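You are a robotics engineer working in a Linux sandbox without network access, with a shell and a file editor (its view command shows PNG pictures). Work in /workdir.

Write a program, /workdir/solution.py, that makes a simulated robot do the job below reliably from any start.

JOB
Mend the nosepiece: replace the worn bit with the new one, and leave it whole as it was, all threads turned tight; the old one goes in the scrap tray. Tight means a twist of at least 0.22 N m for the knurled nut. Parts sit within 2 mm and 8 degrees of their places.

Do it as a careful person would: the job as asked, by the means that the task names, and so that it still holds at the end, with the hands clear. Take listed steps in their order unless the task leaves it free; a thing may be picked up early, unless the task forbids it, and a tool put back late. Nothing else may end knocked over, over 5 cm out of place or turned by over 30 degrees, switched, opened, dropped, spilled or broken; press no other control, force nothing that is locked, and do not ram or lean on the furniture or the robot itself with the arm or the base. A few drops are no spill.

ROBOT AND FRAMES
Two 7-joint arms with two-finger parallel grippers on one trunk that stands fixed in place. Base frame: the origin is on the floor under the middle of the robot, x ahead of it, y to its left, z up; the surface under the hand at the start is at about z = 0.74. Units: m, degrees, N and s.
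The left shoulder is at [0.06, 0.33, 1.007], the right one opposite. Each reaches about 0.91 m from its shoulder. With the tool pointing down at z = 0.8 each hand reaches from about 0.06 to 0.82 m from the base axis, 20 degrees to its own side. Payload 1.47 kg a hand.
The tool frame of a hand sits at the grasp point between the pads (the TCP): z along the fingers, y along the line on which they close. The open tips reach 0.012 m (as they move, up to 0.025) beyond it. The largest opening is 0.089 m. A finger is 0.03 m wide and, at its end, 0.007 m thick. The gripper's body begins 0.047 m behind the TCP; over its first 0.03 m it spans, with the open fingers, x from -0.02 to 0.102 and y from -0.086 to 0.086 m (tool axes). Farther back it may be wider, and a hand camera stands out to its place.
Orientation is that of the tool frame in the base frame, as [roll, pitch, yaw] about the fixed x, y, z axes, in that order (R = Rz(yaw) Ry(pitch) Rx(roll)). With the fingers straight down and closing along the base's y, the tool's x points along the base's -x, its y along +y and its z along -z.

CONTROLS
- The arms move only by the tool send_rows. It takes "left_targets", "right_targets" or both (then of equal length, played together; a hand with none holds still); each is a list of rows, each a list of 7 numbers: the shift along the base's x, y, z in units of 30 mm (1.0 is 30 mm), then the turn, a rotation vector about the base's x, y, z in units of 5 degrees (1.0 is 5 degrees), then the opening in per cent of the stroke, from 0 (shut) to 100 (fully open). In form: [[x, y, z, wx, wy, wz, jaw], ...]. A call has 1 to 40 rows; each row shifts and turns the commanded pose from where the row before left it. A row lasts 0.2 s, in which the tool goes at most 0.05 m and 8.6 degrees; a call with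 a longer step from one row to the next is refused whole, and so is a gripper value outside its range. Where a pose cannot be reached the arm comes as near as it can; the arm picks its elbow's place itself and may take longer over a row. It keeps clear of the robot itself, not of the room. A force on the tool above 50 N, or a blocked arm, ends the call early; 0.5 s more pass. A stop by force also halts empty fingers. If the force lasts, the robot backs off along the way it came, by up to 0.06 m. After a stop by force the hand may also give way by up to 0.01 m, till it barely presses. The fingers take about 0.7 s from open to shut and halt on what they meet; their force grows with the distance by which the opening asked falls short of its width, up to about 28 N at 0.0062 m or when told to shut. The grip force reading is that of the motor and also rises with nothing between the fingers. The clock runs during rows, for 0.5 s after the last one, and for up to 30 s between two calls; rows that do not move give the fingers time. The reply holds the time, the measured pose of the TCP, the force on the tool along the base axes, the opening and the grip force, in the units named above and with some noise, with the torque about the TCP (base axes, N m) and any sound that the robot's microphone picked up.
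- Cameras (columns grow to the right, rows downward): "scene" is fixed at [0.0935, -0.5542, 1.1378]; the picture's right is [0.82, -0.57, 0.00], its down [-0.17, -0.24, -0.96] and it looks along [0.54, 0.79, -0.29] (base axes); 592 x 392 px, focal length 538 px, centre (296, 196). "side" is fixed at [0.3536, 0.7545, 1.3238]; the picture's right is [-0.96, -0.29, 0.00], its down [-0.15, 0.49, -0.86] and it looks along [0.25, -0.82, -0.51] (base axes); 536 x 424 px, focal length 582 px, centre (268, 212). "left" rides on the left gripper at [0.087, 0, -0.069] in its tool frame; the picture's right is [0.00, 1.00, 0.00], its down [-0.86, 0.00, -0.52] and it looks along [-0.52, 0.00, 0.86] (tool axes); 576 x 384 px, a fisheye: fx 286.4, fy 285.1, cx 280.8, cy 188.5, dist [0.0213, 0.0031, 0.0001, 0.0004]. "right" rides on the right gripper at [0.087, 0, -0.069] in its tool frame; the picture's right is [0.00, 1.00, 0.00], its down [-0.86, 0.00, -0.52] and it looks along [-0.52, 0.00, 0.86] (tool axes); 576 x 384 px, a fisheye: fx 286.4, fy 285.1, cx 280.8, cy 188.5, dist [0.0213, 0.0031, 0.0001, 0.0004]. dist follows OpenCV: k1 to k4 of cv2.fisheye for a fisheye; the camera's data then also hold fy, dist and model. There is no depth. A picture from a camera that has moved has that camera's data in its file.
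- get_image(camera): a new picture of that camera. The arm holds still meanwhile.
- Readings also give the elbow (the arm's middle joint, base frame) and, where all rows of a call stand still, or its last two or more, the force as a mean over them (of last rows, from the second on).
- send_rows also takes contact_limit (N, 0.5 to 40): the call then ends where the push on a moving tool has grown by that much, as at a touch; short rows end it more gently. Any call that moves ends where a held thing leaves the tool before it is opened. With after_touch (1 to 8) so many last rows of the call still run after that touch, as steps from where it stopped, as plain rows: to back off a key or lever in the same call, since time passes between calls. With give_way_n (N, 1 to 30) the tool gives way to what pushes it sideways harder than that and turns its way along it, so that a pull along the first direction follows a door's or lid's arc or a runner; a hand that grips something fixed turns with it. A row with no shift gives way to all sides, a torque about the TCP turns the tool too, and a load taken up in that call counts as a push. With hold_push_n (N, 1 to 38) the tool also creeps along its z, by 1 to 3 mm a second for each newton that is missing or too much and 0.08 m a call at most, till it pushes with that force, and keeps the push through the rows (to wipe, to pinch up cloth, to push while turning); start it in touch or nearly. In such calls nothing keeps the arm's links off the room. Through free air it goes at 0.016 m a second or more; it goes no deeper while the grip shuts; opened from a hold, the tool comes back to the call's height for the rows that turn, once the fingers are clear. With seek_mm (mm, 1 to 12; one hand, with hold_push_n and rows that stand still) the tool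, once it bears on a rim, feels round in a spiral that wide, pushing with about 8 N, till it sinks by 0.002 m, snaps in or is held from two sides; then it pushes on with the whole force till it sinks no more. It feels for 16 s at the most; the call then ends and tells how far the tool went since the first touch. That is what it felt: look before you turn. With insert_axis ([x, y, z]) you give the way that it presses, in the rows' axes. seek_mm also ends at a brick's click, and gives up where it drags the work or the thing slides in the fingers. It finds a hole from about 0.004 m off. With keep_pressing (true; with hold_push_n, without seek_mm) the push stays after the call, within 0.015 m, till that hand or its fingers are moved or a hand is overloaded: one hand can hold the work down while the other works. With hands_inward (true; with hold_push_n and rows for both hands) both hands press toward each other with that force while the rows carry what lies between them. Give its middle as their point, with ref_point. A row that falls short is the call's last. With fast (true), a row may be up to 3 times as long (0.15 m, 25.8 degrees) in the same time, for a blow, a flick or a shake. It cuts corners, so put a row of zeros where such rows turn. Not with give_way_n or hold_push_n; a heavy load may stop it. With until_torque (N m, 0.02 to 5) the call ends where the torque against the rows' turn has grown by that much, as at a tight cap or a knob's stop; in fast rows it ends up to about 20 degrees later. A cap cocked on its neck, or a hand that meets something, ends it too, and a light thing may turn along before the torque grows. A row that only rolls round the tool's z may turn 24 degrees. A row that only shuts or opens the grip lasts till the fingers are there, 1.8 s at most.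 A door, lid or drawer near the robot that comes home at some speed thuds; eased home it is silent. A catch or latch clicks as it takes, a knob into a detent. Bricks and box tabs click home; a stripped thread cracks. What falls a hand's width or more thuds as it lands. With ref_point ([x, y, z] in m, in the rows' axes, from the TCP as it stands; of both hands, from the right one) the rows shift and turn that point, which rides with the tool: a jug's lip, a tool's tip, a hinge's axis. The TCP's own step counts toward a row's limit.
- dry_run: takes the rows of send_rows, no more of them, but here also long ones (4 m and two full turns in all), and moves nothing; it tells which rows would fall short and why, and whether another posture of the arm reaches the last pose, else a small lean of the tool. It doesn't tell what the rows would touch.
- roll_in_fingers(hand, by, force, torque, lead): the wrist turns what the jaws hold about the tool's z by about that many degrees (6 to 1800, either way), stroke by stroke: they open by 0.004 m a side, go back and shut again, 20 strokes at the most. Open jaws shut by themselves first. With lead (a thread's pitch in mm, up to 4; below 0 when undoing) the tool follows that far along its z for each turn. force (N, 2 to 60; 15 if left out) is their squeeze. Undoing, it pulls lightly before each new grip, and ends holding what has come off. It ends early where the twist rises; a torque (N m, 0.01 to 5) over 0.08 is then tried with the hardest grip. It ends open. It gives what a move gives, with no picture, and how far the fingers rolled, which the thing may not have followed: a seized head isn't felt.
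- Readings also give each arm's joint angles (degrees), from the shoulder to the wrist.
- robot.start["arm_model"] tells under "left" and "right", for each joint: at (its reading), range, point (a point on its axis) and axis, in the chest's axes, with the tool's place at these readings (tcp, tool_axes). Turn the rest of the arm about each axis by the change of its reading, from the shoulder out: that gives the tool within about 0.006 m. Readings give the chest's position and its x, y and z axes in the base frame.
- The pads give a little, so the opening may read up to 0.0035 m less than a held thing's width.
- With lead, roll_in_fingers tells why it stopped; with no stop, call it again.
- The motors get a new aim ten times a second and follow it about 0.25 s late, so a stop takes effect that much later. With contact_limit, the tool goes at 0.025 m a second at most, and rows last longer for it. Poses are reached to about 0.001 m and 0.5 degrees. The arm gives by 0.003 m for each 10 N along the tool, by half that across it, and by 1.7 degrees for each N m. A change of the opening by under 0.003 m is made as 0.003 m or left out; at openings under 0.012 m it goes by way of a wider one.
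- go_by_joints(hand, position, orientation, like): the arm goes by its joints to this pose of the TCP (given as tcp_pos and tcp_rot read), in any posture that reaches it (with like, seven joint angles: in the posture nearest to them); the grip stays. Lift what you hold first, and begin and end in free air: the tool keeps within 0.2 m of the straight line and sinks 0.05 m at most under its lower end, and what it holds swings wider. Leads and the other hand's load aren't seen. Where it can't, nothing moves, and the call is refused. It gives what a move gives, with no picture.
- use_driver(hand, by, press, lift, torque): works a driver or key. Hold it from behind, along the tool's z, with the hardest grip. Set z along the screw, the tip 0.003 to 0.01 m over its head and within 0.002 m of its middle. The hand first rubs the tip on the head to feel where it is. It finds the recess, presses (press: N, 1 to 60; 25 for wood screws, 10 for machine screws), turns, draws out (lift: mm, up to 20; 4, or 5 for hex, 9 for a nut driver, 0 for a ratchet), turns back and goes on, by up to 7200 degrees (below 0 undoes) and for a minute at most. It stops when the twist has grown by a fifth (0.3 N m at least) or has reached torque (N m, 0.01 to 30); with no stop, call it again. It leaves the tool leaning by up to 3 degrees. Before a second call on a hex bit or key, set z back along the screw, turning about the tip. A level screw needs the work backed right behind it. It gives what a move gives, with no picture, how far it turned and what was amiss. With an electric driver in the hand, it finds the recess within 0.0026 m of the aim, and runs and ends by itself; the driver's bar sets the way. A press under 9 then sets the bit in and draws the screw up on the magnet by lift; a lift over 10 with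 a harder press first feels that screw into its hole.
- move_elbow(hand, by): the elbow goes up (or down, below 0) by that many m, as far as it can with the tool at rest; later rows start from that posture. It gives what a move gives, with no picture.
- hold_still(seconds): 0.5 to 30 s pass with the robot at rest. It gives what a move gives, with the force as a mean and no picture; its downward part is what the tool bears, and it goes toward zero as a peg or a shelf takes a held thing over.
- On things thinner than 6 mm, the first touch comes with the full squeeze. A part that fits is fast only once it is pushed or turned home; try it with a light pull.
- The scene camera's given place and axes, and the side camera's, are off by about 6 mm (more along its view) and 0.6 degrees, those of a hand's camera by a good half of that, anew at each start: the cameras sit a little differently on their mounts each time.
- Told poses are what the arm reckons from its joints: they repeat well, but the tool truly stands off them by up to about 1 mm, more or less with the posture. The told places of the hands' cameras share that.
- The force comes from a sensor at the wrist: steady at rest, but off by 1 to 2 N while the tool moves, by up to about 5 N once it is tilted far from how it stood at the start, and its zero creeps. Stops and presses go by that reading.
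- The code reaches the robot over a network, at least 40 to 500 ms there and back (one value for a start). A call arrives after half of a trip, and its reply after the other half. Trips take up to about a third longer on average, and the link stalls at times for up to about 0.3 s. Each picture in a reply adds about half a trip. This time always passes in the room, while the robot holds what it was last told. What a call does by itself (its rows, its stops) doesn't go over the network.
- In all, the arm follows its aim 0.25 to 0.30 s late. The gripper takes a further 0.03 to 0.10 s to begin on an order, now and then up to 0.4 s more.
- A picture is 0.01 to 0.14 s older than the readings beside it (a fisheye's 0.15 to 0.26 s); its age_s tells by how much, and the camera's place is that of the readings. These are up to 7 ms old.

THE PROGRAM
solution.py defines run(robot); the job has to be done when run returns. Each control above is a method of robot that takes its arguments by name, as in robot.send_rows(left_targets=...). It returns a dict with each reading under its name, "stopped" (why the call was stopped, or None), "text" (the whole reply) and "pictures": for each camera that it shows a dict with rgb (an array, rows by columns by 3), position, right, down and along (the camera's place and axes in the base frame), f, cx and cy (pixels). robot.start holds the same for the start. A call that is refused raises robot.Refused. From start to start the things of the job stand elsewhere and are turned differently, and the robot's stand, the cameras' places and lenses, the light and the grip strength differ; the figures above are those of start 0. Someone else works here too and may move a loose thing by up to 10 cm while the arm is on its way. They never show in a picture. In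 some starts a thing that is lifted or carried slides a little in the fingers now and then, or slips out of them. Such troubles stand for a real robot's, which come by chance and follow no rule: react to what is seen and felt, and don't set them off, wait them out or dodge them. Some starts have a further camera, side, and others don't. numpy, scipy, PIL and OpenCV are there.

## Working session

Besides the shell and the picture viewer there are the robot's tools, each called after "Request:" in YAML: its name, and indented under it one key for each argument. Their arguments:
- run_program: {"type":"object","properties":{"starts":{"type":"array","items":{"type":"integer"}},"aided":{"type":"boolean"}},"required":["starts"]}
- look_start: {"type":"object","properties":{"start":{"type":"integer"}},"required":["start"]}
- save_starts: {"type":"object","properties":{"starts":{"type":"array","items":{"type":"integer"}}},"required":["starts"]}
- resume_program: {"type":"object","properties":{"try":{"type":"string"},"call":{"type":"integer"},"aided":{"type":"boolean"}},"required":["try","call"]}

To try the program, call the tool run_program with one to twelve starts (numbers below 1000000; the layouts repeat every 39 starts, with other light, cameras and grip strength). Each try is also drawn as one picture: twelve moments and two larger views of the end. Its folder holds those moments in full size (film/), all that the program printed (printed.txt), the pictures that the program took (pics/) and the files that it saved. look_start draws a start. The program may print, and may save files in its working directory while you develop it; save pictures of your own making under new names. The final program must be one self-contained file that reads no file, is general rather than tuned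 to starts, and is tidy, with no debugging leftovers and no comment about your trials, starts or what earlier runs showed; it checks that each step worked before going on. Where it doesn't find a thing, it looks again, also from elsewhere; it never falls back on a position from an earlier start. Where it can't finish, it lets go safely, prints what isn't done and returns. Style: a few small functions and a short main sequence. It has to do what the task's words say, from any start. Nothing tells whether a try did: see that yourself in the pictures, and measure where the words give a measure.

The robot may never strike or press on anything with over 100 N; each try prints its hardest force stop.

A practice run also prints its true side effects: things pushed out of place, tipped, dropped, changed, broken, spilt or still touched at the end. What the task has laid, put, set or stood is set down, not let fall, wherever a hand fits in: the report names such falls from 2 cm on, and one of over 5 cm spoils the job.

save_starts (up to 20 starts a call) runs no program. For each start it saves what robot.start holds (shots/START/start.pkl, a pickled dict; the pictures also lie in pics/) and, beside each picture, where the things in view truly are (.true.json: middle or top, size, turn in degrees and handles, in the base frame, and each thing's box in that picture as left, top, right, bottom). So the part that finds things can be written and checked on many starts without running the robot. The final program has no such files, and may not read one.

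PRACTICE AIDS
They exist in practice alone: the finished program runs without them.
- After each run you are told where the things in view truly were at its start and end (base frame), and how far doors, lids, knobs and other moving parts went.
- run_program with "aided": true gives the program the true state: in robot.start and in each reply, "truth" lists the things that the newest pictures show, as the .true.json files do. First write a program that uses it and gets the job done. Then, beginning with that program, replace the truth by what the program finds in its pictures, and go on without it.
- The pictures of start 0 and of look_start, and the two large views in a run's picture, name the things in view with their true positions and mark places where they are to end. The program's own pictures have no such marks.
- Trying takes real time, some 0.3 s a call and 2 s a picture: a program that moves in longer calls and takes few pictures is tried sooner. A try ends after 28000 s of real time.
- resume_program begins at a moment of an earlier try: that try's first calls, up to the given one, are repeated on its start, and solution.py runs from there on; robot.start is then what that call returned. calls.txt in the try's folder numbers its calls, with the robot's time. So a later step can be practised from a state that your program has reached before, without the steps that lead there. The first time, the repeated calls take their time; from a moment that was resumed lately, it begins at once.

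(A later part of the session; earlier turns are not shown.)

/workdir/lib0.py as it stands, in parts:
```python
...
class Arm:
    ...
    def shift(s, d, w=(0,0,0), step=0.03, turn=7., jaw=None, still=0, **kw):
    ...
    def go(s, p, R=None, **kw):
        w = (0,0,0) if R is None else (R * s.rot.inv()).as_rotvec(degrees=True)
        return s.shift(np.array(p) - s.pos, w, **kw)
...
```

Request:
run_program:
  starts: [1]
  aided: true

```text
start 1: the program ran to its end; ended at 58 s after 58 calls; force stops 0; side effects: none; picture: runs/011_start1/film.png
truly, at the start (base frame, m): new bit middle [0.671, -0.155, 0.789], turned -91.0 degrees; guide tube middle [0.633, 0.005, 0.835], turned -90.0 degrees; knurled nut middle [0.633, 0.005, 0.814], turned -90.0 degrees; jaw head middle [0.641, 0.005, 0.872], turned -90.0 degrees; scrap tray top [0.543, -0.195, 0.744], turned -90.0 degrees; scrap tray middle [0.543, -0.195, 0.754], turned -90.0 degrees; kitting board middle [0.633, 0.195, 0.748], turned -90.0 degrees; kitting board middle [0.67, -0.18, 0.749], turned -91.0 degrees
truly, at the end (base frame, m): new bit middle [0.671, -0.155, 0.789], turned -91.0 degrees; guide tube middle [0.633, 0.005, 0.835], turned -90.0 degrees; knurled nut middle [0.633, 0.005, 0.814], turned -90.0 degrees; jaw head middle [0.641, 0.005, 0.872], turned -90.0 degrees; scrap tray top [0.543, -0.195, 0.744], turned -90.0 degrees; kitting board middle [0.633, 0.195, 0.748], turned -90.0 degrees; leaflet middle [0.839, -0.003, 0.873], turned -89.0 degrees; kitting board middle [0.67, -0.18, 0.749], turned -91.0 degrees; scrap tray middle [0.543, -0.195, 0.754], turned -90.0 degrees
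top_z': [0.85, 0.893]}, {'name': 'scrap tray', 'top': [0.543, -0.195, 0.744], 'size': [0.12, 0.09], 'yaw': -90.0}, {'name': 'kitting board', 'centre': [0.633, 0.195, 0.748], 'size': [0.17, 0.14, 0.017], 'yaw': -90.0, 'tilt': 0, 'foot_top_z': [0.74, 0.757]}, {'name': 'leaflet', 'centre': [0.839, -0.003, 0.873], 'size': [0.42, 0.193, 0.265], 'yaw': -89.0, 'tilt': 0, 'foot_top_z': [0.74, 1.005]}, {'name': 'kitting board', 'centre': [0.67, -0.18, 0.749], 'size': [0.1, 0.06, 0.019], 'yaw': -91.0, 'tilt': 0, 'foot_top_z': [0.74, 0.758]}, {'name': 'scrap tray', 'centre': [0.543, -0.195, 0.754], 'size': [0.13, 0.1, 0.028], 'yaw': -90.0, 'tilt': 0, 'foot_top_z': [0.74, 0.768]}], 'pictures': {}}
0.43775439262390137
[0.633, 0.005, 0.96] 0 0 every row is in reach
[0.633, 0.005, 0.96] -30 20 every row is in reach
[0.633, 0.005, 0.96] -30 35 every row is in reach
[0.633, 0.005, 0.96] 0 35 every row is in reach
[0.633, 0.005, 0.84] 0 0 every row is in reach
[0.633, 0.005, 0.84] -30 20 every row is in reach
[0.633, 0.005, 0.84] -30 35 every row is in reach
[0.633, 0.005, 0.84] 0 35 every row is in reach
[0.683, 0.105, 0.96] 0 0 every row is in reach
[0.683, 0.105, 0.96] -20 20 every row is in reach
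[0.683, 0.105, 0.96] -20 35 every row is in reach
[0.683, 0.105, 0.96] 0 35 every row is in reach
[0.683, 0.055, 0.96] 0 0 every row is in reach
[0.683, 0.055, 0.96] -24 20 every row is in reach
[0.683, 0.055, 0.96] -24 35 every row is in reach
[0.683, 0.055, 0.96] 0 35 every row is in reach
[0.671, -0.155, 0.82] 0 0 left hand would fall short: row 1 (row 1: the arm is stretched; short by 0.089 m and 0.0 degrees; no clear posture reaches the last pose from here; it does with the tool turned by [-21.0, -21.0, 0.0] degrees about the base axes)
[0.671, -0.155, 0.82] -38 20 every row is in reach
[0.671, -0.155, 0.82] -38 35 every row is in reach
[0.671, -0.155, 0.82] 0 35 every row is in reach
[0.757, 0.037, 0.82] 0 0 left hand would fall short: row 1 (row 1: the arm is stretched; short by 0.046 m and 0.0 degrees; no clear posture reaches the last pose from here; it does with the tool turned by [0.0, -30.0, 0.0] degrees about the base axes)
[0.757, 0.037, 0.82] -23 20 every row is in reach
[0.757, 0.037, 0.82] -23 35 every row is in reach
[0.757, 0.037, 0.82] 0 35 every row is in reach
[0.543, -0.195, 0.78] 0 0 every row is in reach
[0.543, -0.195, 0.78] -47 20 every row is in reach
[0.543, -0.195, 0.78] -47 35 every row is in reach
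[0.543, -0.195, 0.78] 0 35 every row is in reach
```

```bash
cd /workdir; d=$(ls -dt runs/* | head -1); cut -c1-900 $d/printed.txt | head -90
```

```text
rows t 2.3 [0.2993, -0.4504, 1.0994] [179.8, 0.0, -180.0] F [0.0, 0.2, -0.2] T [-0.04, 0.0, 0.01] op 0.0887 0.0 stop None J [54.7, -66.7, -36.8, 125.5, -36.1, 111.6, -156.8] []
  err [ 0.6 -0.4  0.5] [180.0, -0.1, 180.0] 4.5 0.03 0
  err [0.5 0.1 0. ] [180.0, 0.0, 180.0] 5.5 0.03 0
  err [0.5 0.1 0. ] [180.0, 0.0, 180.0] 6.4 0.03 0
  err [0.5 0.1 0. ] [180.0, 0.0, 180.0] 7.4 0.03 0
  err [ 0.2  0.  -1.1] [180.0, 0.0, 180.0] 8.3 0.03 0
  err [ 0.1 -0.1  0.2] [180.0, 0.0, 180.0] 9.3 0.03 0
  err [ 0.3 -0.6 -0.1] [180.0, -0.1, 180.0] 10.2 0.03 0
  err [ 0.1 -0.3  0.2] [180.0, 0.0, 180.0] 12.2 0.03 4
  err [ 0.2 -0.3  0.2] [180.0, 0.0, 180.0] 14.0 0.03 4
  err [ 0.1 -0.1 -0.3] [180.0, 0.0, 180.0] 15.7 0.03 4
  err [1.  0.1 0.5] [180.0, 0.0, 180.0] 18.1 0.004 0
  err [0.4 0.  0.8] [180.0, 0.0, 180.0] 20.1 0.004 0
  err [ 0.9 -0.2  0.9] [180.0, -0.1, 180.0] 21.5 0.004 0
  err [0.4 0.  1.1] [180.0, 0.0, 180.0] 24.6 0.004 4
  err [0.3 0.4 1. ] [180.0, 0.0, 180.0] 27.4 0.004 4
  err [ 0.7 -0.2  1.7] [180.0, 0.0, 180.0] 29.6 0.004 4
  err [ 0.  -0.4  2.5] [180.0, 0.0, 180.0] 36.6 0.001 0
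  err [ 0.2 -0.4  1.6] [180.0, 0.0, 180.0] 41.5 0.001 0
  err [ 0.4 -0.2  1.9] [180.0, 0.0, 180.0] 44.5 0.001 0
small
  err [ 0.2 -0.4  1.9] [180.0, 0.0, 180.0] 45.4 0.03 0
  err [ 0.  -0.6  1.9] [180.0, 0.0, 180.0] 46.4 0.03 0
  err [0.5 0.4 2. ] [180.0, 0.0, 180.0] 47.4 0.03 0
  err [0.2 0.1 2. ] [180.0, 0.0, 180.0] 48.4 0.03 0
  err [ 0.  -0.1  2. ] [180.0, 0.0, 180.0] 49.3 0.03 0
  err [0.2 0.1 2. ] [180.0, 0.0, 180.0] 50.3 0.03 0
  err [0.4 0.3 2. ] [180.0, 0.0, 180.0] 51.3 0.03 0
  err [0.6 0.5 2. ] [180.0, 0.0, 180.0] 52.2 0.03 0
{'stopped': None, 'text': 'left hand would fall short: row 1 (row 1: the arm is stretched; short by 0.011 m and 0.0 degrees; no clear posture reaches the last pose from here; it does with the tool turned by [-11.0, -11.0, 0.0] degrees about the base axes)', 'left hand would fall short': 'row 1 (row 1: the arm is stretched; short by 0.011 m and 0.0 degrees; no clear posture reaches the last pose from here; it does with the tool turned by [-11.0, -11.0, 0.0] degrees about the base axes)', 'truth': [{'name': 'new bit', 'centre': [0.671, -0.155, 0.789], 'size': [0.011, 0.011, 0.082], 'yaw': -91.0, 'tilt': 0, 'foot_top_z': [0.748, 0.83]}, {'name': 'guide tube', 'centre': [0.633, 0.005, 0.835], 'size': [0.025, 0.025, 0.054], 'yaw': -90.0, 'tilt': 0, 'foot_top_z': [0.808, 0.862]}, {'name': 'knurled nut', 'centre': [0.633, 0.005, 0.814], 'size': [0.036, 0.036, 0.018], 'yaw': -90.0, 'tilt': 0, 'f
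{'stopped': None, 'text': 'left hand would fall short: row 8 (row 8: the arm is stretched; short by 0.011 m and 0.0 degrees; no clear posture reaches the last pose from here; it does with the tool turned by [-11.0, -11.0, 0.0] degrees about the base axes)', 'left hand would fall short': 'row 8 (row 8: the arm is stretched; short by 0.011 m and 0.0 degrees; no clear posture reaches the last pose from here; it does with the tool turned by [-11.0, -11.0, 0.0] degrees about the base axes)', 'truth': [{'name': 'new bit', 'centre': [0.671, -0.155, 0.789], 'size': [0.011, 0.011, 0.082], 'yaw': -91.0, 'tilt': 0, 'foot_top_z': [0.748, 0.83]}, {'name': 'guide tube', 'centre': [0.633, 0.005, 0.835], 'size': [0.025, 0.025, 0.054], 'yaw': -90.0, 'tilt': 0, 'foot_top_z': [0.808, 0.862]}, {'name': 'knurled nut', 'centre': [0.633, 0.005, 0.814], 'size': [0.036, 0.036, 0.018], 'yaw': -90.0, 'tilt': 0, 'f
0.43775439262390137
[0.633, 0.005, 0.96] 0 0 every row is in reach
[0.633, 0.005, 0.96] -30 20 every row is in reach
[0.633, 0.005, 0.96] -30 35 every row is in reach
[0.633, 0.005, 0.96] 0 35 every row is in reach
[0.633, 0.005, 0.84] 0 0 every row is in reach
[0.633, 0.005, 0.84] -30 20 every row is in reach
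[0.633, 0.005, 0.84] -30 35 every row is in reach
[0.633, 0.005, 0.84] 0 35 every row is in reach
[0.683, 0.105, 0.96] 0 0 every row is in reach
[0.683, 0.105, 0.96] -20 20 every row is in reach
[0.683, 0.105, 0.96] -20 35 every row is in reach
[0.683, 0.105, 0.96] 0 35 every row is in reach
[0.683, 0.055, 0.96] 0 0 every row is in reach
[0.683, 0.055, 0.96] -24 20 every row is in reach
[0.683, 0.055, 0.96] -24 35 every row is in reach
[0.683, 0.055, 0.96] 0 35 every row is in reach
[0.671, -0.155, 0.82] 0 0 left hand would fall short: row 1 (row 1: the arm is stretched; short by 0.089 m and 0.0 degrees; no clear posture reaches the last pose from here; it does with the tool turned by [-21.0, -21.0, 0.0] degrees about the base axes)
[0.671, -0.155, 0.82] -38 20 every row is in reach
[0.671, -0.155, 0.82] -38 35 every row is in reach
[0.671, -0.155, 0.82] 0 35 every row is in reach
[0.757, 0.037, 0.82] 0 0 left hand would fall short: row 1 (row 1: the arm is stretched; short by 0.046 m and 0.0 degrees; no clear posture reaches the last pose from here; it does with the tool turned by [0.0, -30.0, 0.0] degrees about the base axes)
[0.757, 0.037, 0.82] -23 20 every row is in reach
[0.757, 0.037, 0.82] -23 35 every row is in reach
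[0.757, 0.037, 0.82] 0 35 every row is in reach
[0.543, -0.195, 0.78] 0 0 every row is in reach
[0.543, -0.195, 0.78] -47 20 every row is in reach
[0.543, -0.195, 0.78] -47 35 every row is in reach
[0.543, -0.195, 0.78] 0 35 every row is in reach
```

```bash
cd /workdir; cat lib0.py > solution.py; cat >> solution.py <<'E'
def run(robot):
    L = Arm(robot, 'left'); Rr = Arm(robot, 'right')
    L.log = lambda *a: None
    Rr.go([0.30, -0.45, 1.10])
    P = np.array([0.633, 0.105, 0.93]) 
    L.go(P+[0,0,0.02]); L.go(P)
    f = lambda v: ' '.join('%5.1f' % x for x in v*1000)
    print('A one row')
    for i in range(10):
        L.shift([0,0,0.01*(1-2*(i%2))]); a = L.pos - P; robot_r = robot.hold_still(seconds=1.0); L.r = robot_r; print(f(a), '|', f(L.pos-P), L.r['left_joint angles'])
    print('B many rows')
    for i in range(10):
        L.shift([0,0,0.01*(1-2*(i%2))], step=0.001); print(f(L.pos-P), L.r['left_joint angles'])
    print('C settle')
    for k in range(6):
        T = P + [0.01*(k%2), 0.01*(k%3), 0.02*((k+1)%2)]
        o = []
        for i in range(4):
            L.go(T); o.append(f(L.pos-T))
        print(' | '.join(o))
    print('D small steps')
    T = L.pos
    for i in range(12):
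        L.shift([0.0002,0,0]); print(f(L.pos-T))
    for i in range(12):
        L.shift([0,0.0001,0]); print(f(L.pos-T))
E
```

```text
(no output)
```

Request:
run_program:
  starts: [0]

```text
start 0: the program ran to its end; ended at 101 s after 81 calls; force stops 0; side effects: none; picture: runs/012_start0/film.png
truly, at the start (base frame, m): new bit middle [0.672, -0.038, 0.789], turned -97.0 degrees; guide tube middle [0.633, 0.105, 0.835], turned -90.0 degrees; knurled nut middle [0.633, 0.105, 0.814], turned -90.0 degrees; jaw head middle [0.641, 0.105, 0.872], turned -90.0 degrees; scrap tray top [0.543, -0.095, 0.744], turned -90.0 degrees; scrap tray middle [0.543, -0.095, 0.754], turned -90.0 degrees
truly, at the end (base frame, m): new bit middle [0.672, -0.038, 0.789], turned -97.0 degrees; guide tube middle [0.633, 0.105, 0.835], turned -90.0 degrees; knurled nut middle [0.633, 0.105, 0.814], turned -90.0 degrees; jaw head middle [0.641, 0.105, 0.872], turned -90.0 degrees; scrap tray top [0.543, -0.095, 0.744], turned -90.0 degrees; leaflet middle [0.841, 0.182, 0.873], turned -85.0 degrees; kitting board middle [0.633, 0.295, 0.748], turned -90.0 degrees; kitting board middle [0.669, -0.063, 0.749], turned -97.0 degrees; scrap tray middle [0.543, -0.095, 0.754], turned -90.0 degrees
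 row
  0.3   0.0  10.8 |   0.3  -0.1  10.5 [161.7, -45.3, -118.7, 78.6, -39.5, 78.6, -136.9]
  0.7   0.2   0.4 |   0.6   0.2   0.5 [161.4, -45.9, -118.8, 79.6, -40.2, 77.5, -136.5]
  0.7   0.6  10.8 |   0.3   0.1  10.6 [161.5, -45.5, -118.3, 78.6, -39.9, 78.8, -136.8]
  0.6   0.0   0.9 |   0.4   0.0   0.9 [161.2, -46.0, -118.5, 79.6, -40.5, 77.7, -136.4]
  0.3   0.1  10.6 |   0.3   0.1  10.4 [161.3, -45.7, -118.0, 78.6, -40.2, 78.9, -136.7]
  0.3   0.3   1.0 |   0.1   0.2   1.0 [161.1, -46.2, -118.1, 79.6, -40.7, 77.8, -136.3]
 -0.1   0.1  10.9 |   0.0   0.3  10.8 [161.1, -45.8, -117.6, 78.6, -40.4, 79.0, -136.5]
  0.3   0.2   1.1 |   0.3   0.3   1.0 [161.5, -45.6, -119.2, 79.7, -39.8, 77.3, -136.7]
  0.0   0.1   9.5 |   0.1  -0.3  10.0 [161.6, -45.2, -118.7, 78.7, -39.5, 78.5, -136.9]
  0.4  -0.1   1.2 |   0.4   0.2   0.7 [161.4, -45.8, -118.9, 79.6, -40.1, 77.5, -136.6]
B many rows
  0.2   0.3  10.4 [161.5, -45.4, -118.4, 78.6, -39.8, 78.7, -136.8]
  0.6   0.4   0.3 [161.2, -46.1, -118.6, 79.6, -40.5, 77.6, -136.4]
  0.5   0.4  10.6 [161.3, -45.6, -118.0, 78.6, -40.1, 78.9, -136.7]
  0.8   0.6   1.0 [161.1, -46.3, -118.2, 79.5, -40.8, 77.8, -136.3]
  0.3   0.4  11.0 [161.1, -45.8, -117.6, 78.6, -40.4, 79.0, -136.6]
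  0.7   0.5   0.6 [161.6, -45.6, -119.3, 79.6, -39.7, 77.3, -136.8]
  1.1  -0.2  10.5 [161.8, -45.3, -118.9, 78.4, -39.5, 78.6, -137.0]
  0.9  -0.3   0.9 [161.6, -45.8, -119.0, 79.4, -40.1, 77.5, -136.6]
  0.6   0.1  10.4 [161.5, -45.4, -118.5, 78.6, -39.8, 78.7, -136.9]
  0.6   0.1   0.6 [161.3, -46.0, -118.6, 79.5, -40.4, 77.6, -136.4]
C settle
 -0.1  -0.1  -0.0 |  -0.1  -0.1  -0.0 |  -0.1  -0.1  -0.0 |  -0.1  -0.1  -0.0
  0.5   0.2  -0.1 |  -0.5   0.7  -0.1 |   0.4  -0.1   0.4 |  -0.2  -0.7   0.3
 -0.3   0.4  -1.2 |   0.7  -0.5   0.9 |  -0.7   0.7  -0.5 |   0.4  -0.1  -0.2
  0.4  -0.3   0.6 |  -0.9   0.2  -0.1 |   0.3  -0.2   0.2 |   0.4  -0.1   0.2
 -0.2   0.5  -1.1 |  -0.2   0.1   0.1 |  -0.1   0.1   0.1 |  -0.1   0.1   0.1
 -0.6  -1.7   0.3 |   1.3   1.0   0.3 |  -0.8   0.0  -0.6 |   0.9   0.3   0.2
D small steps
  0.0  -0.1   0.2
  0.0  -0.1   0.2
  0.0  -0.1   0.2
  0.0  -0.1   0.2
  0.7  -0.4   0.1
  0.6  -0.4   0.1
  0.6  -0.4   0.1
  0.6  -0.4   0.1
  1.3   0.4   0.0
  2.2  -0.4   0.5
  2.1  -0.2   0.1
  2.1  -0.2   0.1
  2.1  -0.2   0.1
  2.1  -0.2   0.1
  2.1  -0.2   0.1
  2.1  -0.2   0.1
  2.1  -0.2   0.1
  2.1  -0.2   0.1
  1.8  -1.2   0.7
  1.7   0.8   0.6
  1.7   0.8   0.5
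  1.7   0.8   0.5
  1.7   0.8   0.5
  1.7   0.9   0.5
```

```bash
cd /workdir; d=$(ls -dt runs/* | head -1); cut -c1-200 $d/printed.txt | head -30
```

```text
rows t 3.0 [0.2996, -0.4503, 1.1004] [179.8, 0.2, -180.0] F [-0.1, 0.6, 0.0] T [-0.06, -0.02, 0.0] op 0.0889 0.1 stop None J [47.0, -61.8, -35.9, 126.2, -32.6, 107.0, -162.7] []
A one row
  0.3   0.0  10.8 |   0.3  -0.1  10.5 [161.7, -45.3, -118.7, 78.6, -39.5, 78.6, -136.9]
  0.7   0.2   0.4 |   0.6   0.2   0.5 [161.4, -45.9, -118.8, 79.6, -40.2, 77.5, -136.5]
  0.7   0.6  10.8 |   0.3   0.1  10.6 [161.5, -45.5, -118.3, 78.6, -39.9, 78.8, -136.8]
  0.6   0.0   0.9 |   0.4   0.0   0.9 [161.2, -46.0, -118.5, 79.6, -40.5, 77.7, -136.4]
  0.3   0.1  10.6 |   0.3   0.1  10.4 [161.3, -45.7, -118.0, 78.6, -40.2, 78.9, -136.7]
  0.3   0.3   1.0 |   0.1   0.2   1.0 [161.1, -46.2, -118.1, 79.6, -40.7, 77.8, -136.3]
 -0.1   0.1  10.9 |   0.0   0.3  10.8 [161.1, -45.8, -117.6, 78.6, -40.4, 79.0, -136.5]
  0.3   0.2   1.1 |   0.3   0.3   1.0 [161.5, -45.6, -119.2, 79.7, -39.8, 77.3, -136.7]
  0.0   0.1   9.5 |   0.1  -0.3  10.0 [161.6, -45.2, -118.7, 78.7, -39.5, 78.5, -136.9]
  0.4  -0.1   1.2 |   0.4   0.2   0.7 [161.4, -45.8, -118.9, 79.6, -40.1, 77.5, -136.6]
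B many rows
  0.2   0.3  10.4 [161.5, -45.4, -118.4, 78.6, -39.8, 78.7, -136.8]
  0.6   0.4   0.3 [161.2, -46.1, -118.6, 79.6, -40.5, 77.6, -136.4]
  0.5   0.4  10.6 [161.3, -45.6, -118.0, 78.6, -40.1, 78.9, -136.7]
  0.8   0.6   1.0 [161.1, -46.3, -118.2, 79.5, -40.8, 77.8, -136.3]
  0.3   0.4  11.0 [161.1, -45.8, -117.6, 78.6, -40.4, 79.0, -136.6]
  0.7   0.5   0.6 [161.6, -45.6, -119.3, 79.6, -39.7, 77.3, -136.8]
  1.1  -0.2  10.5 [161.8, -45.3, -118.9, 78.4, -39.5, 78.6, -137.0]
  0.9  -0.3   0.9 [161.6, -45.8, -119.0, 79.4, -40.1, 77.5, -136.6]
  0.6   0.1  10.4 [161.5, -45.4, -118.5, 78.6, -39.8, 78.7, -136.9]
  0.6   0.1   0.6 [161.3, -46.0, -118.6, 79.5, -40.4, 77.6, -136.4]
C settle
 -0.1  -0.1  -0.0 |  -0.1  -0.1  -0.0 |  -0.1  -0.1  -0.0 |  -0.1  -0.1  -0.0
  0.5   0.2  -0.1 |  -0.5   0.7  -0.1 |   0.4  -0.1   0.4 |  -0.2  -0.7   0.3
 -0.3   0.4  -1.2 |   0.7  -0.5   0.9 |  -0.7   0.7  -0.5 |   0.4  -0.1  -0.2
  0.4  -0.3   0.6 |  -0.9   0.2  -0.1 |   0.3  -0.2   0.2 |   0.4  -0.1   0.2
 -0.2   0.5  -1.1 |  -0.2   0.1   0.1 |  -0.1   0.1   0.1 |  -0.1   0.1   0.1
 -0.6  -1.7   0.3 |   1.3   1.0   0.3 |  -0.8   0.0  -0.6 |   0.9   0.3   0.2
```

```bash
cd /workdir; cat > lib1.py <<'E'
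import numpy as np, cv2
from scipy.spatial.transform import Rotation as Rot

DOWN = Rot.from_euler('xyz', [180, 0, 180], degrees=True)
def ori(yaw=0, lean=0, az=None):
    az = yaw if az is None else az
    a = np.radians(az)
    return Rot.from_rotvec(np.radians(lean) * np.array([np.sin(a), -np.cos(a), 0])) * Rot.from_euler('z', yaw, degrees=True) * DOWN

class Lost(Exception): pass

class Arm:
    def __init__(s, robot, hand):
        s.robot, s.hand, s.r, s.jaw = robot, hand, robot.start, 100.
        s.aim, s.aim_rot = s.pos, s.rot
        s.held = None; s.n = 0; s.quiet = False
    @property
    def pos(s): return np.array(s.r[s.hand + '_tcp_pos'])
    @property
    def rot(s): return Rot.from_euler('xyz', s.r[s.hand + '_tcp_rot'], degrees=True)
    @property
    def force(s): return np.array(s.r.get(s.hand + '_mean force', s.r[s.hand + '_ft_force']))
    @property
    def opening(s): return s.r[s.hand + '_opening']
    def log(s, tag=''):
        if s.quiet: return
        r, h = s.r, s.hand
        ex = [l for l in r['text'].split('\n') if not l.startswith(('left', 'right', 'chest', 'time_s', 'truth'))]
        rel = ''
        if s.held:
            t = get(r, s.held)
            if t: rel = f"{s.held}: {np.round((np.array(t['centre']) - s.pos) * 1000).astype(int)} tilt {t['tilt']} yaw {t['yaw']}"
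        print(r['time_s'], tag, r[h+'_tcp_pos'], r[h+'_tcp_rot'], 'F', r[h+'_ft_force'], 'Tz', r[h+'_torque'][2], 'op', r[h+'_opening'], r[h+'_gripper_force'], rel, [e[:110] for e in ex] or '')
    def rows(s, rows, tag='', **kw):
        s.r = s.robot.send_rows(**{s.hand + '_targets': [list(map(float, x)) for x in rows]}, **kw)
        for x in rows:
            s.aim = s.aim + np.array(x[:3]) * .03
            s.aim_rot = Rot.from_rotvec(np.array(x[3:6]) * 5, degrees=True) * s.aim_rot
        if s.r['stopped'] or 'hold_push_n' in kw or 'give_way_n' in kw or np.linalg.norm(s.aim - s.pos) > 0.006:
            s.aim, s.aim_rot = s.pos, s.rot
        elif np.linalg.norm(s.force) < 2 and any(any(x[:6]) for x in rows):
            s.aim = s.aim + 0.3 * (s.pos - s.aim)
        s.log(tag)
        if s.held and (s.r['stopped'] and 'left the tool' in s.r['stopped']): raise Lost(s.held)
        return s.r
    def shift(s, d, w=(0,0,0), step=0.03, turn=8., jaw=None, still=0, **kw):
        if jaw is not None: s.jaw = jaw / 0.089 * 100
        d, w = np.array(d, float), np.array(w, float)
        n = int(max(1, np.ceil(np.linalg.norm(d) / step), np.ceil(np.linalg.norm(w) / turn)))
        row = [*(d / n / .03), *(w / n / 5), s.jaw]
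        while n > 0:
            k = min(n, 40-still); n -= k
            s.rows([row] * k + ([[0]*6+[s.jaw]]*still if n==0 else []), **kw)
            if s.r['stopped']: break
        return s.r
    def go(s, p, R=None, **kw):
        w = (0,0,0) if R is None else (R * s.aim_rot.inv()).as_rotvec(degrees=True)
        return s.shift(np.array(p) - s.aim, w, **kw)
    def grip(s, width, tag='grip'):
        s.jaw = float(np.clip(width / 0.089 * 100, 0, 100))
        return s.rows([[0]*6 + [s.jaw]], tag)
    def look(s, cam=None):
        r = s.robot.get_image(camera=cam or s.hand); s.r = r
        return r['pictures'][cam or s.hand]

def get(r, name):
    for t in r.get('truth', []):
        if t['name'] == name and 'centre' in t: return t
def tr(r, names=('jaw head','knurled nut','guide tube','return spring','worn bit','new bit','scrap tray')):
    print('   TRUTH', '; '.join(f"{t['name']} {t['centre']} y{t['yaw']} t{t['tilt']}" for t in r.get('truth', []) if t['name'] in names and 'centre' in t))
E
cat > v1a.py <<'E'
SH = np.array([0.06, 0.33])
def take(L, name, xy, z, width, R=None, top=0.93):
    R = R or ori(0)
    L.go([*xy, max(top, L.pos[2])], R, jaw=width + 0.016, tag='above ' + name)
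    L.go([*xy, z + 0.03]); L.go([*xy, z], contact_limit=6, step=0.005)
    L.grip(0); L.held = name; L.look(); L.log('held')
def park(L, xy, z, width):
    L.go([*xy, L.aim[2]], tag='carry'); L.go([*xy, z + 0.008], tag='lower')
    L.shift([0, 0, -0.016], contact_limit=2.5, step=0.002, tag='touch')
    p = L.pos; L.held = None
    L.grip(width + 0.016); L.go([*xy, 0.93]); L.look(); tr(L.r)
    return p
def retry(L, f, name):
    for k in range(3):
        try: return f()
        except Lost:
            L.held = None; L.look(); print('LOST', name); tr(L.r)
            L.grip(0.05)
            t = get(L.r, name)
            if not t or t['tilt'] > 8 or np.linalg.norm(np.array(t['centre'][:2]) - L.pos[:2]) > 0.012: raise
def disassemble(robot, L, A):
    slot = lambda dx, dy: A + [dx, 0.19 + dy]
    P = {}
    def jaw():
        take(L, 'jaw head', A, 0.879, 0.022)
        L.go([*A, 0.895], step=0.003); L.go([*A, 0.925], step=0.01)
        P['jaw head'] = park(L, slot(-0.045, -0.058), 0.777, 0.022)
    retry(L, jaw, 'jaw head')
    L.go([*A, 0.93], jaw=0.052); L.go([*A, 0.835], contact_limit=6)
    for k in range(10):
        L.grip(0)
        if k == 0:
            for i in range(6): L.shift([0,0,0], [0,0,3], tag='break')
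        L.shift([0,0,0], [0,0,180 - (18 if k == 0 else 0)], turn=15, until_torque=0.15, tag='undo')
        if L.r['stopped']: break
        L.grip(0.046); L.shift([0,0,0], [0,0,-180], turn=23); L.go([*A, 0.835 + 0.0006 * k], ori(0))
    L.grip(0.052); L.go([*A, 0.838], ori(0, 0), turn=23) if False else None
    yaw = (L.rot * DOWN.inv()).as_rotvec(degrees=True)[2]
    L.shift([0,0,0], [0,0,-(yaw % 360)], turn=23)
    def nut():
        L.go([*A, 0.838], ori(0)); L.grip(0); L.held = 'knurled nut'; L.look(); L.log('held')
        L.go([*A, 0.85], step=0.003); L.go([*A, 0.925], step=0.008)
        P['knurled nut'] = park(L, slot(-0.045, 0.058), 0.776, 0.036)
    retry(L, nut, 'knurled nut')
    def tube():
        take(L, 'guide tube', A, 0.851, 0.019)
        L.go([*A, 0.90], step=0.004); L.look(); tr(L.r)
        L.go([*A, 0.935], step=0.008)
        P['guide tube'] = park(L, slot(-0.045, 0), 0.791, 0.019)
    retry(L, tube, 'guide tube')
    def spring():
        take(L, 'return spring', A, 0.8455, 0.012)
        L.go([*A, 0.93], step=0.008)
        P['return spring'] = park(L, slot(0.03, 0.004), 0.7845, 0.012)
    retry(L, spring, 'return spring')
    return P
E
cat lib1.py v1a.py > solution.py; cat >> solution.py <<'E'
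def run(robot):
    L = Arm(robot, 'left'); Rr = Arm(robot, 'right')
    A = np.array(get(robot.start, 'guide tube')['centre'][:2]); tr(robot.start)
    Rr.go([0.30, -0.45, 1.10])
    L.go([A[0] - 0.05, A[1] + 0.03, 0.98], ori(0))
    L.go([*A, 0.94]); L.look(); tr(L.r)
    try: P = disassemble(robot, L, A); print(P)
    except Lost as e: print('GIVE UP', e)
E
```

```text
(no output)
```

Request:
run_program:
  starts: [1]
  aided: true

```text
start 1: the program crashed; ended at 6 s after 4 calls; force stops 0; side effects: none; picture: runs/013_start1/film.png
truly, at the start (base frame, m): new bit middle [0.671, -0.155, 0.789], turned -91.0 degrees; guide tube middle [0.633, 0.005, 0.835], turned -90.0 degrees; knurled nut middle [0.633, 0.005, 0.814], turned -90.0 degrees; jaw head middle [0.641, 0.005, 0.872], turned -90.0 degrees; scrap tray top [0.543, -0.195, 0.744], turned -90.0 degrees; scrap tray middle [0.543, -0.195, 0.754], turned -90.0 degrees; kitting board middle [0.633, 0.195, 0.748], turned -90.0 degrees; kitting board middle [0.67, -0.18, 0.749], turned -91.0 degrees
truly, at the end (base frame, m): new bit middle [0.671, -0.155, 0.789], turned -91.0 degrees; guide tube middle [0.633, 0.005, 0.835], turned -90.0 degrees; knurled nut middle [0.633, 0.005, 0.814], turned -90.0 degrees; jaw head middle [0.641, 0.005, 0.872], turned -90.0 degrees; worn bit middle [0.633, 0.005, 0.837], turned -90.0 degrees; scrap tray top [0.543, -0.195, 0.744], turned -90.0 degrees; leaflet middle [0.839, -0.003, 0.873], turned -89.0 degrees; kitting board middle [0.67, -0.18, 0.749], turned -91.0 degrees; kitting board middle [0.633, 0.195, 0.748], turned -90.0 degrees; scrap tray middle [0.543, -0.195, 0.754], turned -90.0 degrees
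   TRUTH new bit [0.671, -0.155, 0.789] y-91.0 t0; guide tube [0.633, 0.005, 0.835] y-90.0 t0; knurled nut [0.633, 0.005, 0.814] y-90.0 t0; jaw head [0.641, 0.005, 0.872] y-90.0 t0; scrap tray [0.543, -0.195, 0.754] y-90.0 t0
2.3  [0.2991, -0.4505, 1.0999] [179.8, 0.0, -180.0] F [-0.1, 0.3, -0.1] Tz 0.01 op 0.0887 0.0  
4.7  [0.5835, 0.0344, 0.9798] [179.9, -0.1, 180.0] F [-0.3, 0.2, 0.0] Tz 0.0 op 0.0887 0.0  
6.0  [0.6333, 0.0056, 0.9406] [180.0, 0.0, 180.0] F [0.5, 0.3, 0.5] Tz 0.0 op 0.0887 0.2  
   TRUTH new bit [0.671, -0.155, 0.789] y-91.0 t0; guide tube [0.633, 0.005, 0.835] y-90.0 t0; knurled nut [0.633, 0.005, 0.814] y-90.0 t0; jaw head [0.641, 0.005, 0.872] y-90.0 t0; worn bit [0.633, 0.005, 0.837] y-90.0 t0; scrap tray [0.543, -0.195, 0.754] y-90.0 t0
Traceback (most recent call last):
  File "solution.py", line 133, in run
    try: P = disassemble(robot, L, A); print(P)
             ~~~~~~~~~~~^^^^^^^^^^^^^
  File "solution.py", line 98, in disassemble
    retry(L, jaw, 'jaw head')
    ~~~~~^^^^^^^^^^^^^^^^^^^^
  File "solution.py", line 85, in retry
    try: return f()
                ~^^
  File "solution.py", line 95, in jaw
    take(L, 'jaw head', A, 0.879, 0.022)
    ~~~~^^^^^^^^^^^^^^^^^^^^^^^^^^^^^^^^
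  File "solution.py", line 74, in take
    L.go([*xy, max(top, L.pos[2])], R, jaw=width + 0.016, tag='above ' + name)
                        ^^^^^
  File "solution.py", line 18, in pos
    def pos(s): return np.array(s.r[s.hand + '_tcp_pos'])
                                ~~~^^^^^^^^^^^^^^^^^^^^^
KeyError: 'left_tcp_pos'
```

```bash
cd /workdir; d=$(ls -dt runs/* | head -1); cut -c1-250 $d/printed.txt | head -90
```

```text
   TRUTH new bit [0.671, -0.155, 0.789] y-91.0 t0; guide tube [0.633, 0.005, 0.835] y-90.0 t0; knurled nut [0.633, 0.005, 0.814] y-90.0 t0; jaw head [0.641, 0.005, 0.872] y-90.0 t0; scrap tray [0.543, -0.195, 0.754] y-90.0 t0
2.3  [0.2991, -0.4505, 1.0999] [179.8, 0.0, -180.0] F [-0.1, 0.3, -0.1] Tz 0.01 op 0.0887 0.0  
4.7  [0.5835, 0.0344, 0.9798] [179.9, -0.1, 180.0] F [-0.3, 0.2, 0.0] Tz 0.0 op 0.0887 0.0  
6.0  [0.6333, 0.0056, 0.9406] [180.0, 0.0, 180.0] F [0.5, 0.3, 0.5] Tz 0.0 op 0.0887 0.2  
   TRUTH new bit [0.671, -0.155, 0.789] y-91.0 t0; guide tube [0.633, 0.005, 0.835] y-90.0 t0; knurled nut [0.633, 0.005, 0.814] y-90.0 t0; jaw head [0.641, 0.005, 0.872] y-90.0 t0; worn bit [0.633, 0.005, 0.837] y-90.0 t0; scrap tray [0.543, -0.195,
Traceback (most recent call last):
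  File "solution.py", line 133, in run
    try: P = disassemble(robot, L, A); print(P)
             ~~~~~~~~~~~^^^^^^^^^^^^^
  File "solution.py", line 98, in disassemble
    retry(L, jaw, 'jaw head')
    ~~~~~^^^^^^^^^^^^^^^^^^^^
  File "solution.py", line 85, in retry
    try: return f()
                ~^^
  File "solution.py", line 95, in jaw
    take(L, 'jaw head', A, 0.879, 0.022)
    ~~~~^^^^^^^^^^^^^^^^^^^^^^^^^^^^^^^^
  File "solution.py", line 74, in take
    L.go([*xy, max(top, L.pos[2])], R, jaw=width + 0.016, tag='above ' + name)
                        ^^^^^
  File "solution.py", line 18, in pos
    def pos(s): return np.array(s.r[s.hand + '_tcp_pos'])
                                ~~~^^^^^^^^^^^^^^^^^^^^^
KeyError: 'left_tcp_pos'
```

```bash
cd /workdir; sed -i "s/r = s.robot.get_image(camera=cam or s.hand); s.r = r/r = s.robot.get_image(camera=cam or s.hand); s.r = {**s.r, 'truth': r.get('truth', [])}/" lib1.py solution.py; cat > last.sh <<'E'
#!/bin/bash
d=$(ls -dt /workdir/runs/* | head -1); [ -n "$1" ] && d=$(ls -d /workdir/runs/$1* | head -1); cat $d/printed.txt
E
chmod +x last.sh
```

```text
(no output)
```

Request:
run_program:
  starts: [1]
  aided: true

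```text
start 1: the program ran to its end; ended at 191 s after 114 calls; force stops 0; side effects: none; picture: runs/014_start1/film.png
truly, at the start (base frame, m): new bit middle [0.671, -0.155, 0.789], turned -91.0 degrees; guide tube middle [0.633, 0.005, 0.835], turned -90.0 degrees; knurled nut middle [0.633, 0.005, 0.814], turned -90.0 degrees; jaw head middle [0.641, 0.005, 0.872], turned -90.0 degrees; scrap tray top [0.543, -0.195, 0.744], turned -90.0 degrees; scrap tray middle [0.543, -0.195, 0.754], turned -90.0 degrees; kitting board middle [0.633, 0.195, 0.748], turned -90.0 degrees; kitting board middle [0.67, -0.18, 0.749], turned -91.0 degrees
truly, at the end (base frame, m): new bit middle [0.671, -0.155, 0.789], turned -91.0 degrees; guide tube middle [0.561, 0.085, 0.75], turned 141.0 degrees; knurled nut middle [0.708, 0.241, 0.756], turned -11.0 degrees; jaw head middle [0.596, 0.136, 0.769], turned -90.0 degrees; worn bit middle [0.557, 0.079, 0.75], turned 139.0 degrees; scrap tray top [0.543, -0.195, 0.744], turned -90.0 degrees; kitting board middle [0.633, 0.195, 0.748], turned -90.0 degrees; leaflet middle [0.839, -0.003, 0.873], turned -89.0 degrees; seals carton middle [0.923, 0.508, 0.845], turned -92.0 degrees; kitting board middle [0.67, -0.18, 0.749], turned -91.0 degrees; couplings carton middle [0.923, 0.502, 0.775], turned -90.0 degrees
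 lower [0.5884, 0.1946, 0.7994] [-179.9, 0.0, -179.9] F [0.1, 0.2, 0.5] Tz 0.0 op 0.0 20.7 guide tube: [ -27 -110  -49] tilt 95 yaw 141.0 
165.6 touch [0.5884, 0.1947, 0.7826] [-179.9, 0.0, -179.8] F [0.0, 0.5, 0.4] Tz 0.0 op 0.0 21.0 guide tube: [ -27 -110  -33] tilt 95 yaw 141.0 
167.2 grip [0.5885, 0.1947, 0.7826] [-179.9, 0.0, -179.8] F [0.2, 0.4, 0.4] Tz -0.01 op 0.0347 0.2  
169.0  [0.5886, 0.1952, 0.9299] [-179.9, 0.0, -179.8] F [0.1, 0.3, 0.0] Tz -0.01 op 0.0347 0.1  
   TRUTH new bit [0.671, -0.155, 0.789] y-91.0 t0; guide tube [0.561, 0.085, 0.75] y141.0 t95; knurled nut [0.708, 0.241, 0.756] y-11.0 t25; jaw head [0.596, 0.136, 0.769] y-90.0 t0; worn bit [0.557, 0.079, 0.75] y139.0 t93; scrap tray [0.543, -0.195, 0.754] y-90.0 t0
172.3 above return spring [0.6336, 0.0051, 0.93] [-179.9, 0.0, -179.8] F [0.1, 0.3, 0.4] Tz -0.01 op 0.0281 0.1  
174.2  [0.6327, 0.0044, 0.876] [-179.9, 0.0, -179.9] F [0.1, 0.3, 0.5] Tz -0.01 op 0.0281 0.0  
176.4  [0.6334, 0.0044, 0.8458] [-179.9, 0.0, -179.8] F [0.1, 0.4, 0.4] Tz -0.01 op 0.0281 0.0  
177.8 grip [0.6333, 0.0044, 0.8459] [-179.9, 0.0, -179.8] F [0.0, 0.2, 0.6] Tz -0.01 op 0.0 22.9  
177.8 held [0.6333, 0.0044, 0.8459] [-179.9, 0.0, -179.8] F [0.0, 0.2, 0.6] Tz -0.01 op 0.0 22.9 return spring: [-82  69 -95] tilt 95 yaw 144.0 
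181.0  [0.6333, 0.0044, 0.9304] [-179.9, 0.0, -179.9] F [0.2, 0.4, 0.2] Tz -0.01 op 0.0 23.3 return spring: [ -82   69 -179] tilt 95 yaw 144.0 
183.3 carry [0.6633, 0.1988, 0.9303] [-179.8, 0.0, -179.8] F [0.2, 0.4, 0.5] Tz -0.01 op 0.0 23.2 return spring: [-112 -126 -179] tilt 95 yaw 144.0 
185.1 lower [0.6626, 0.1972, 0.7931] [-179.9, -0.1, -179.9] F [-0.1, 0.3, 0.4] Tz 0.0 op 0.0 22.3 return spring: [-112 -124  -42] tilt 95 yaw 144.0 
187.5 touch [0.6632, 0.1979, 0.7771] [-179.9, 0.0, -179.8] F [0.2, 0.2, 0.7] Tz 0.0 op 0.0 22.8 return spring: [-112 -125  -26] tilt 95 yaw 144.0 
188.6 grip [0.6632, 0.198, 0.7771] [-179.9, 0.0, -179.8] F [0.3, 0.2, 0.5] Tz 0.0 op 0.0281 0.0  
190.6  [0.6627, 0.1986, 0.9301] [-179.8, 0.0, -179.8] F [0.1, 0.3, 0.2] Tz -0.01 op 0.0281 0.0  
   TRUTH new bit [0.671, -0.155, 0.789] y-91.0 t0; guide tube [0.561, 0.085, 0.75] y141.0 t95; knurled nut [0.708, 0.241, 0.756] y-11.0 t25; jaw head [0.596, 0.136, 0.769] y-90.0 t0; worn bit [0.557, 0.079, 0.75] y139.0 t93
{'jaw head': array([0.5879, 0.1368, 0.7768]), 'knurled nut': array([0.605 , 0.1611, 0.8564]), 'guide tube': array([0.5884, 0.1947, 0.7826]), 'return spring': array([0.6632, 0.1979, 0.7771])}
```

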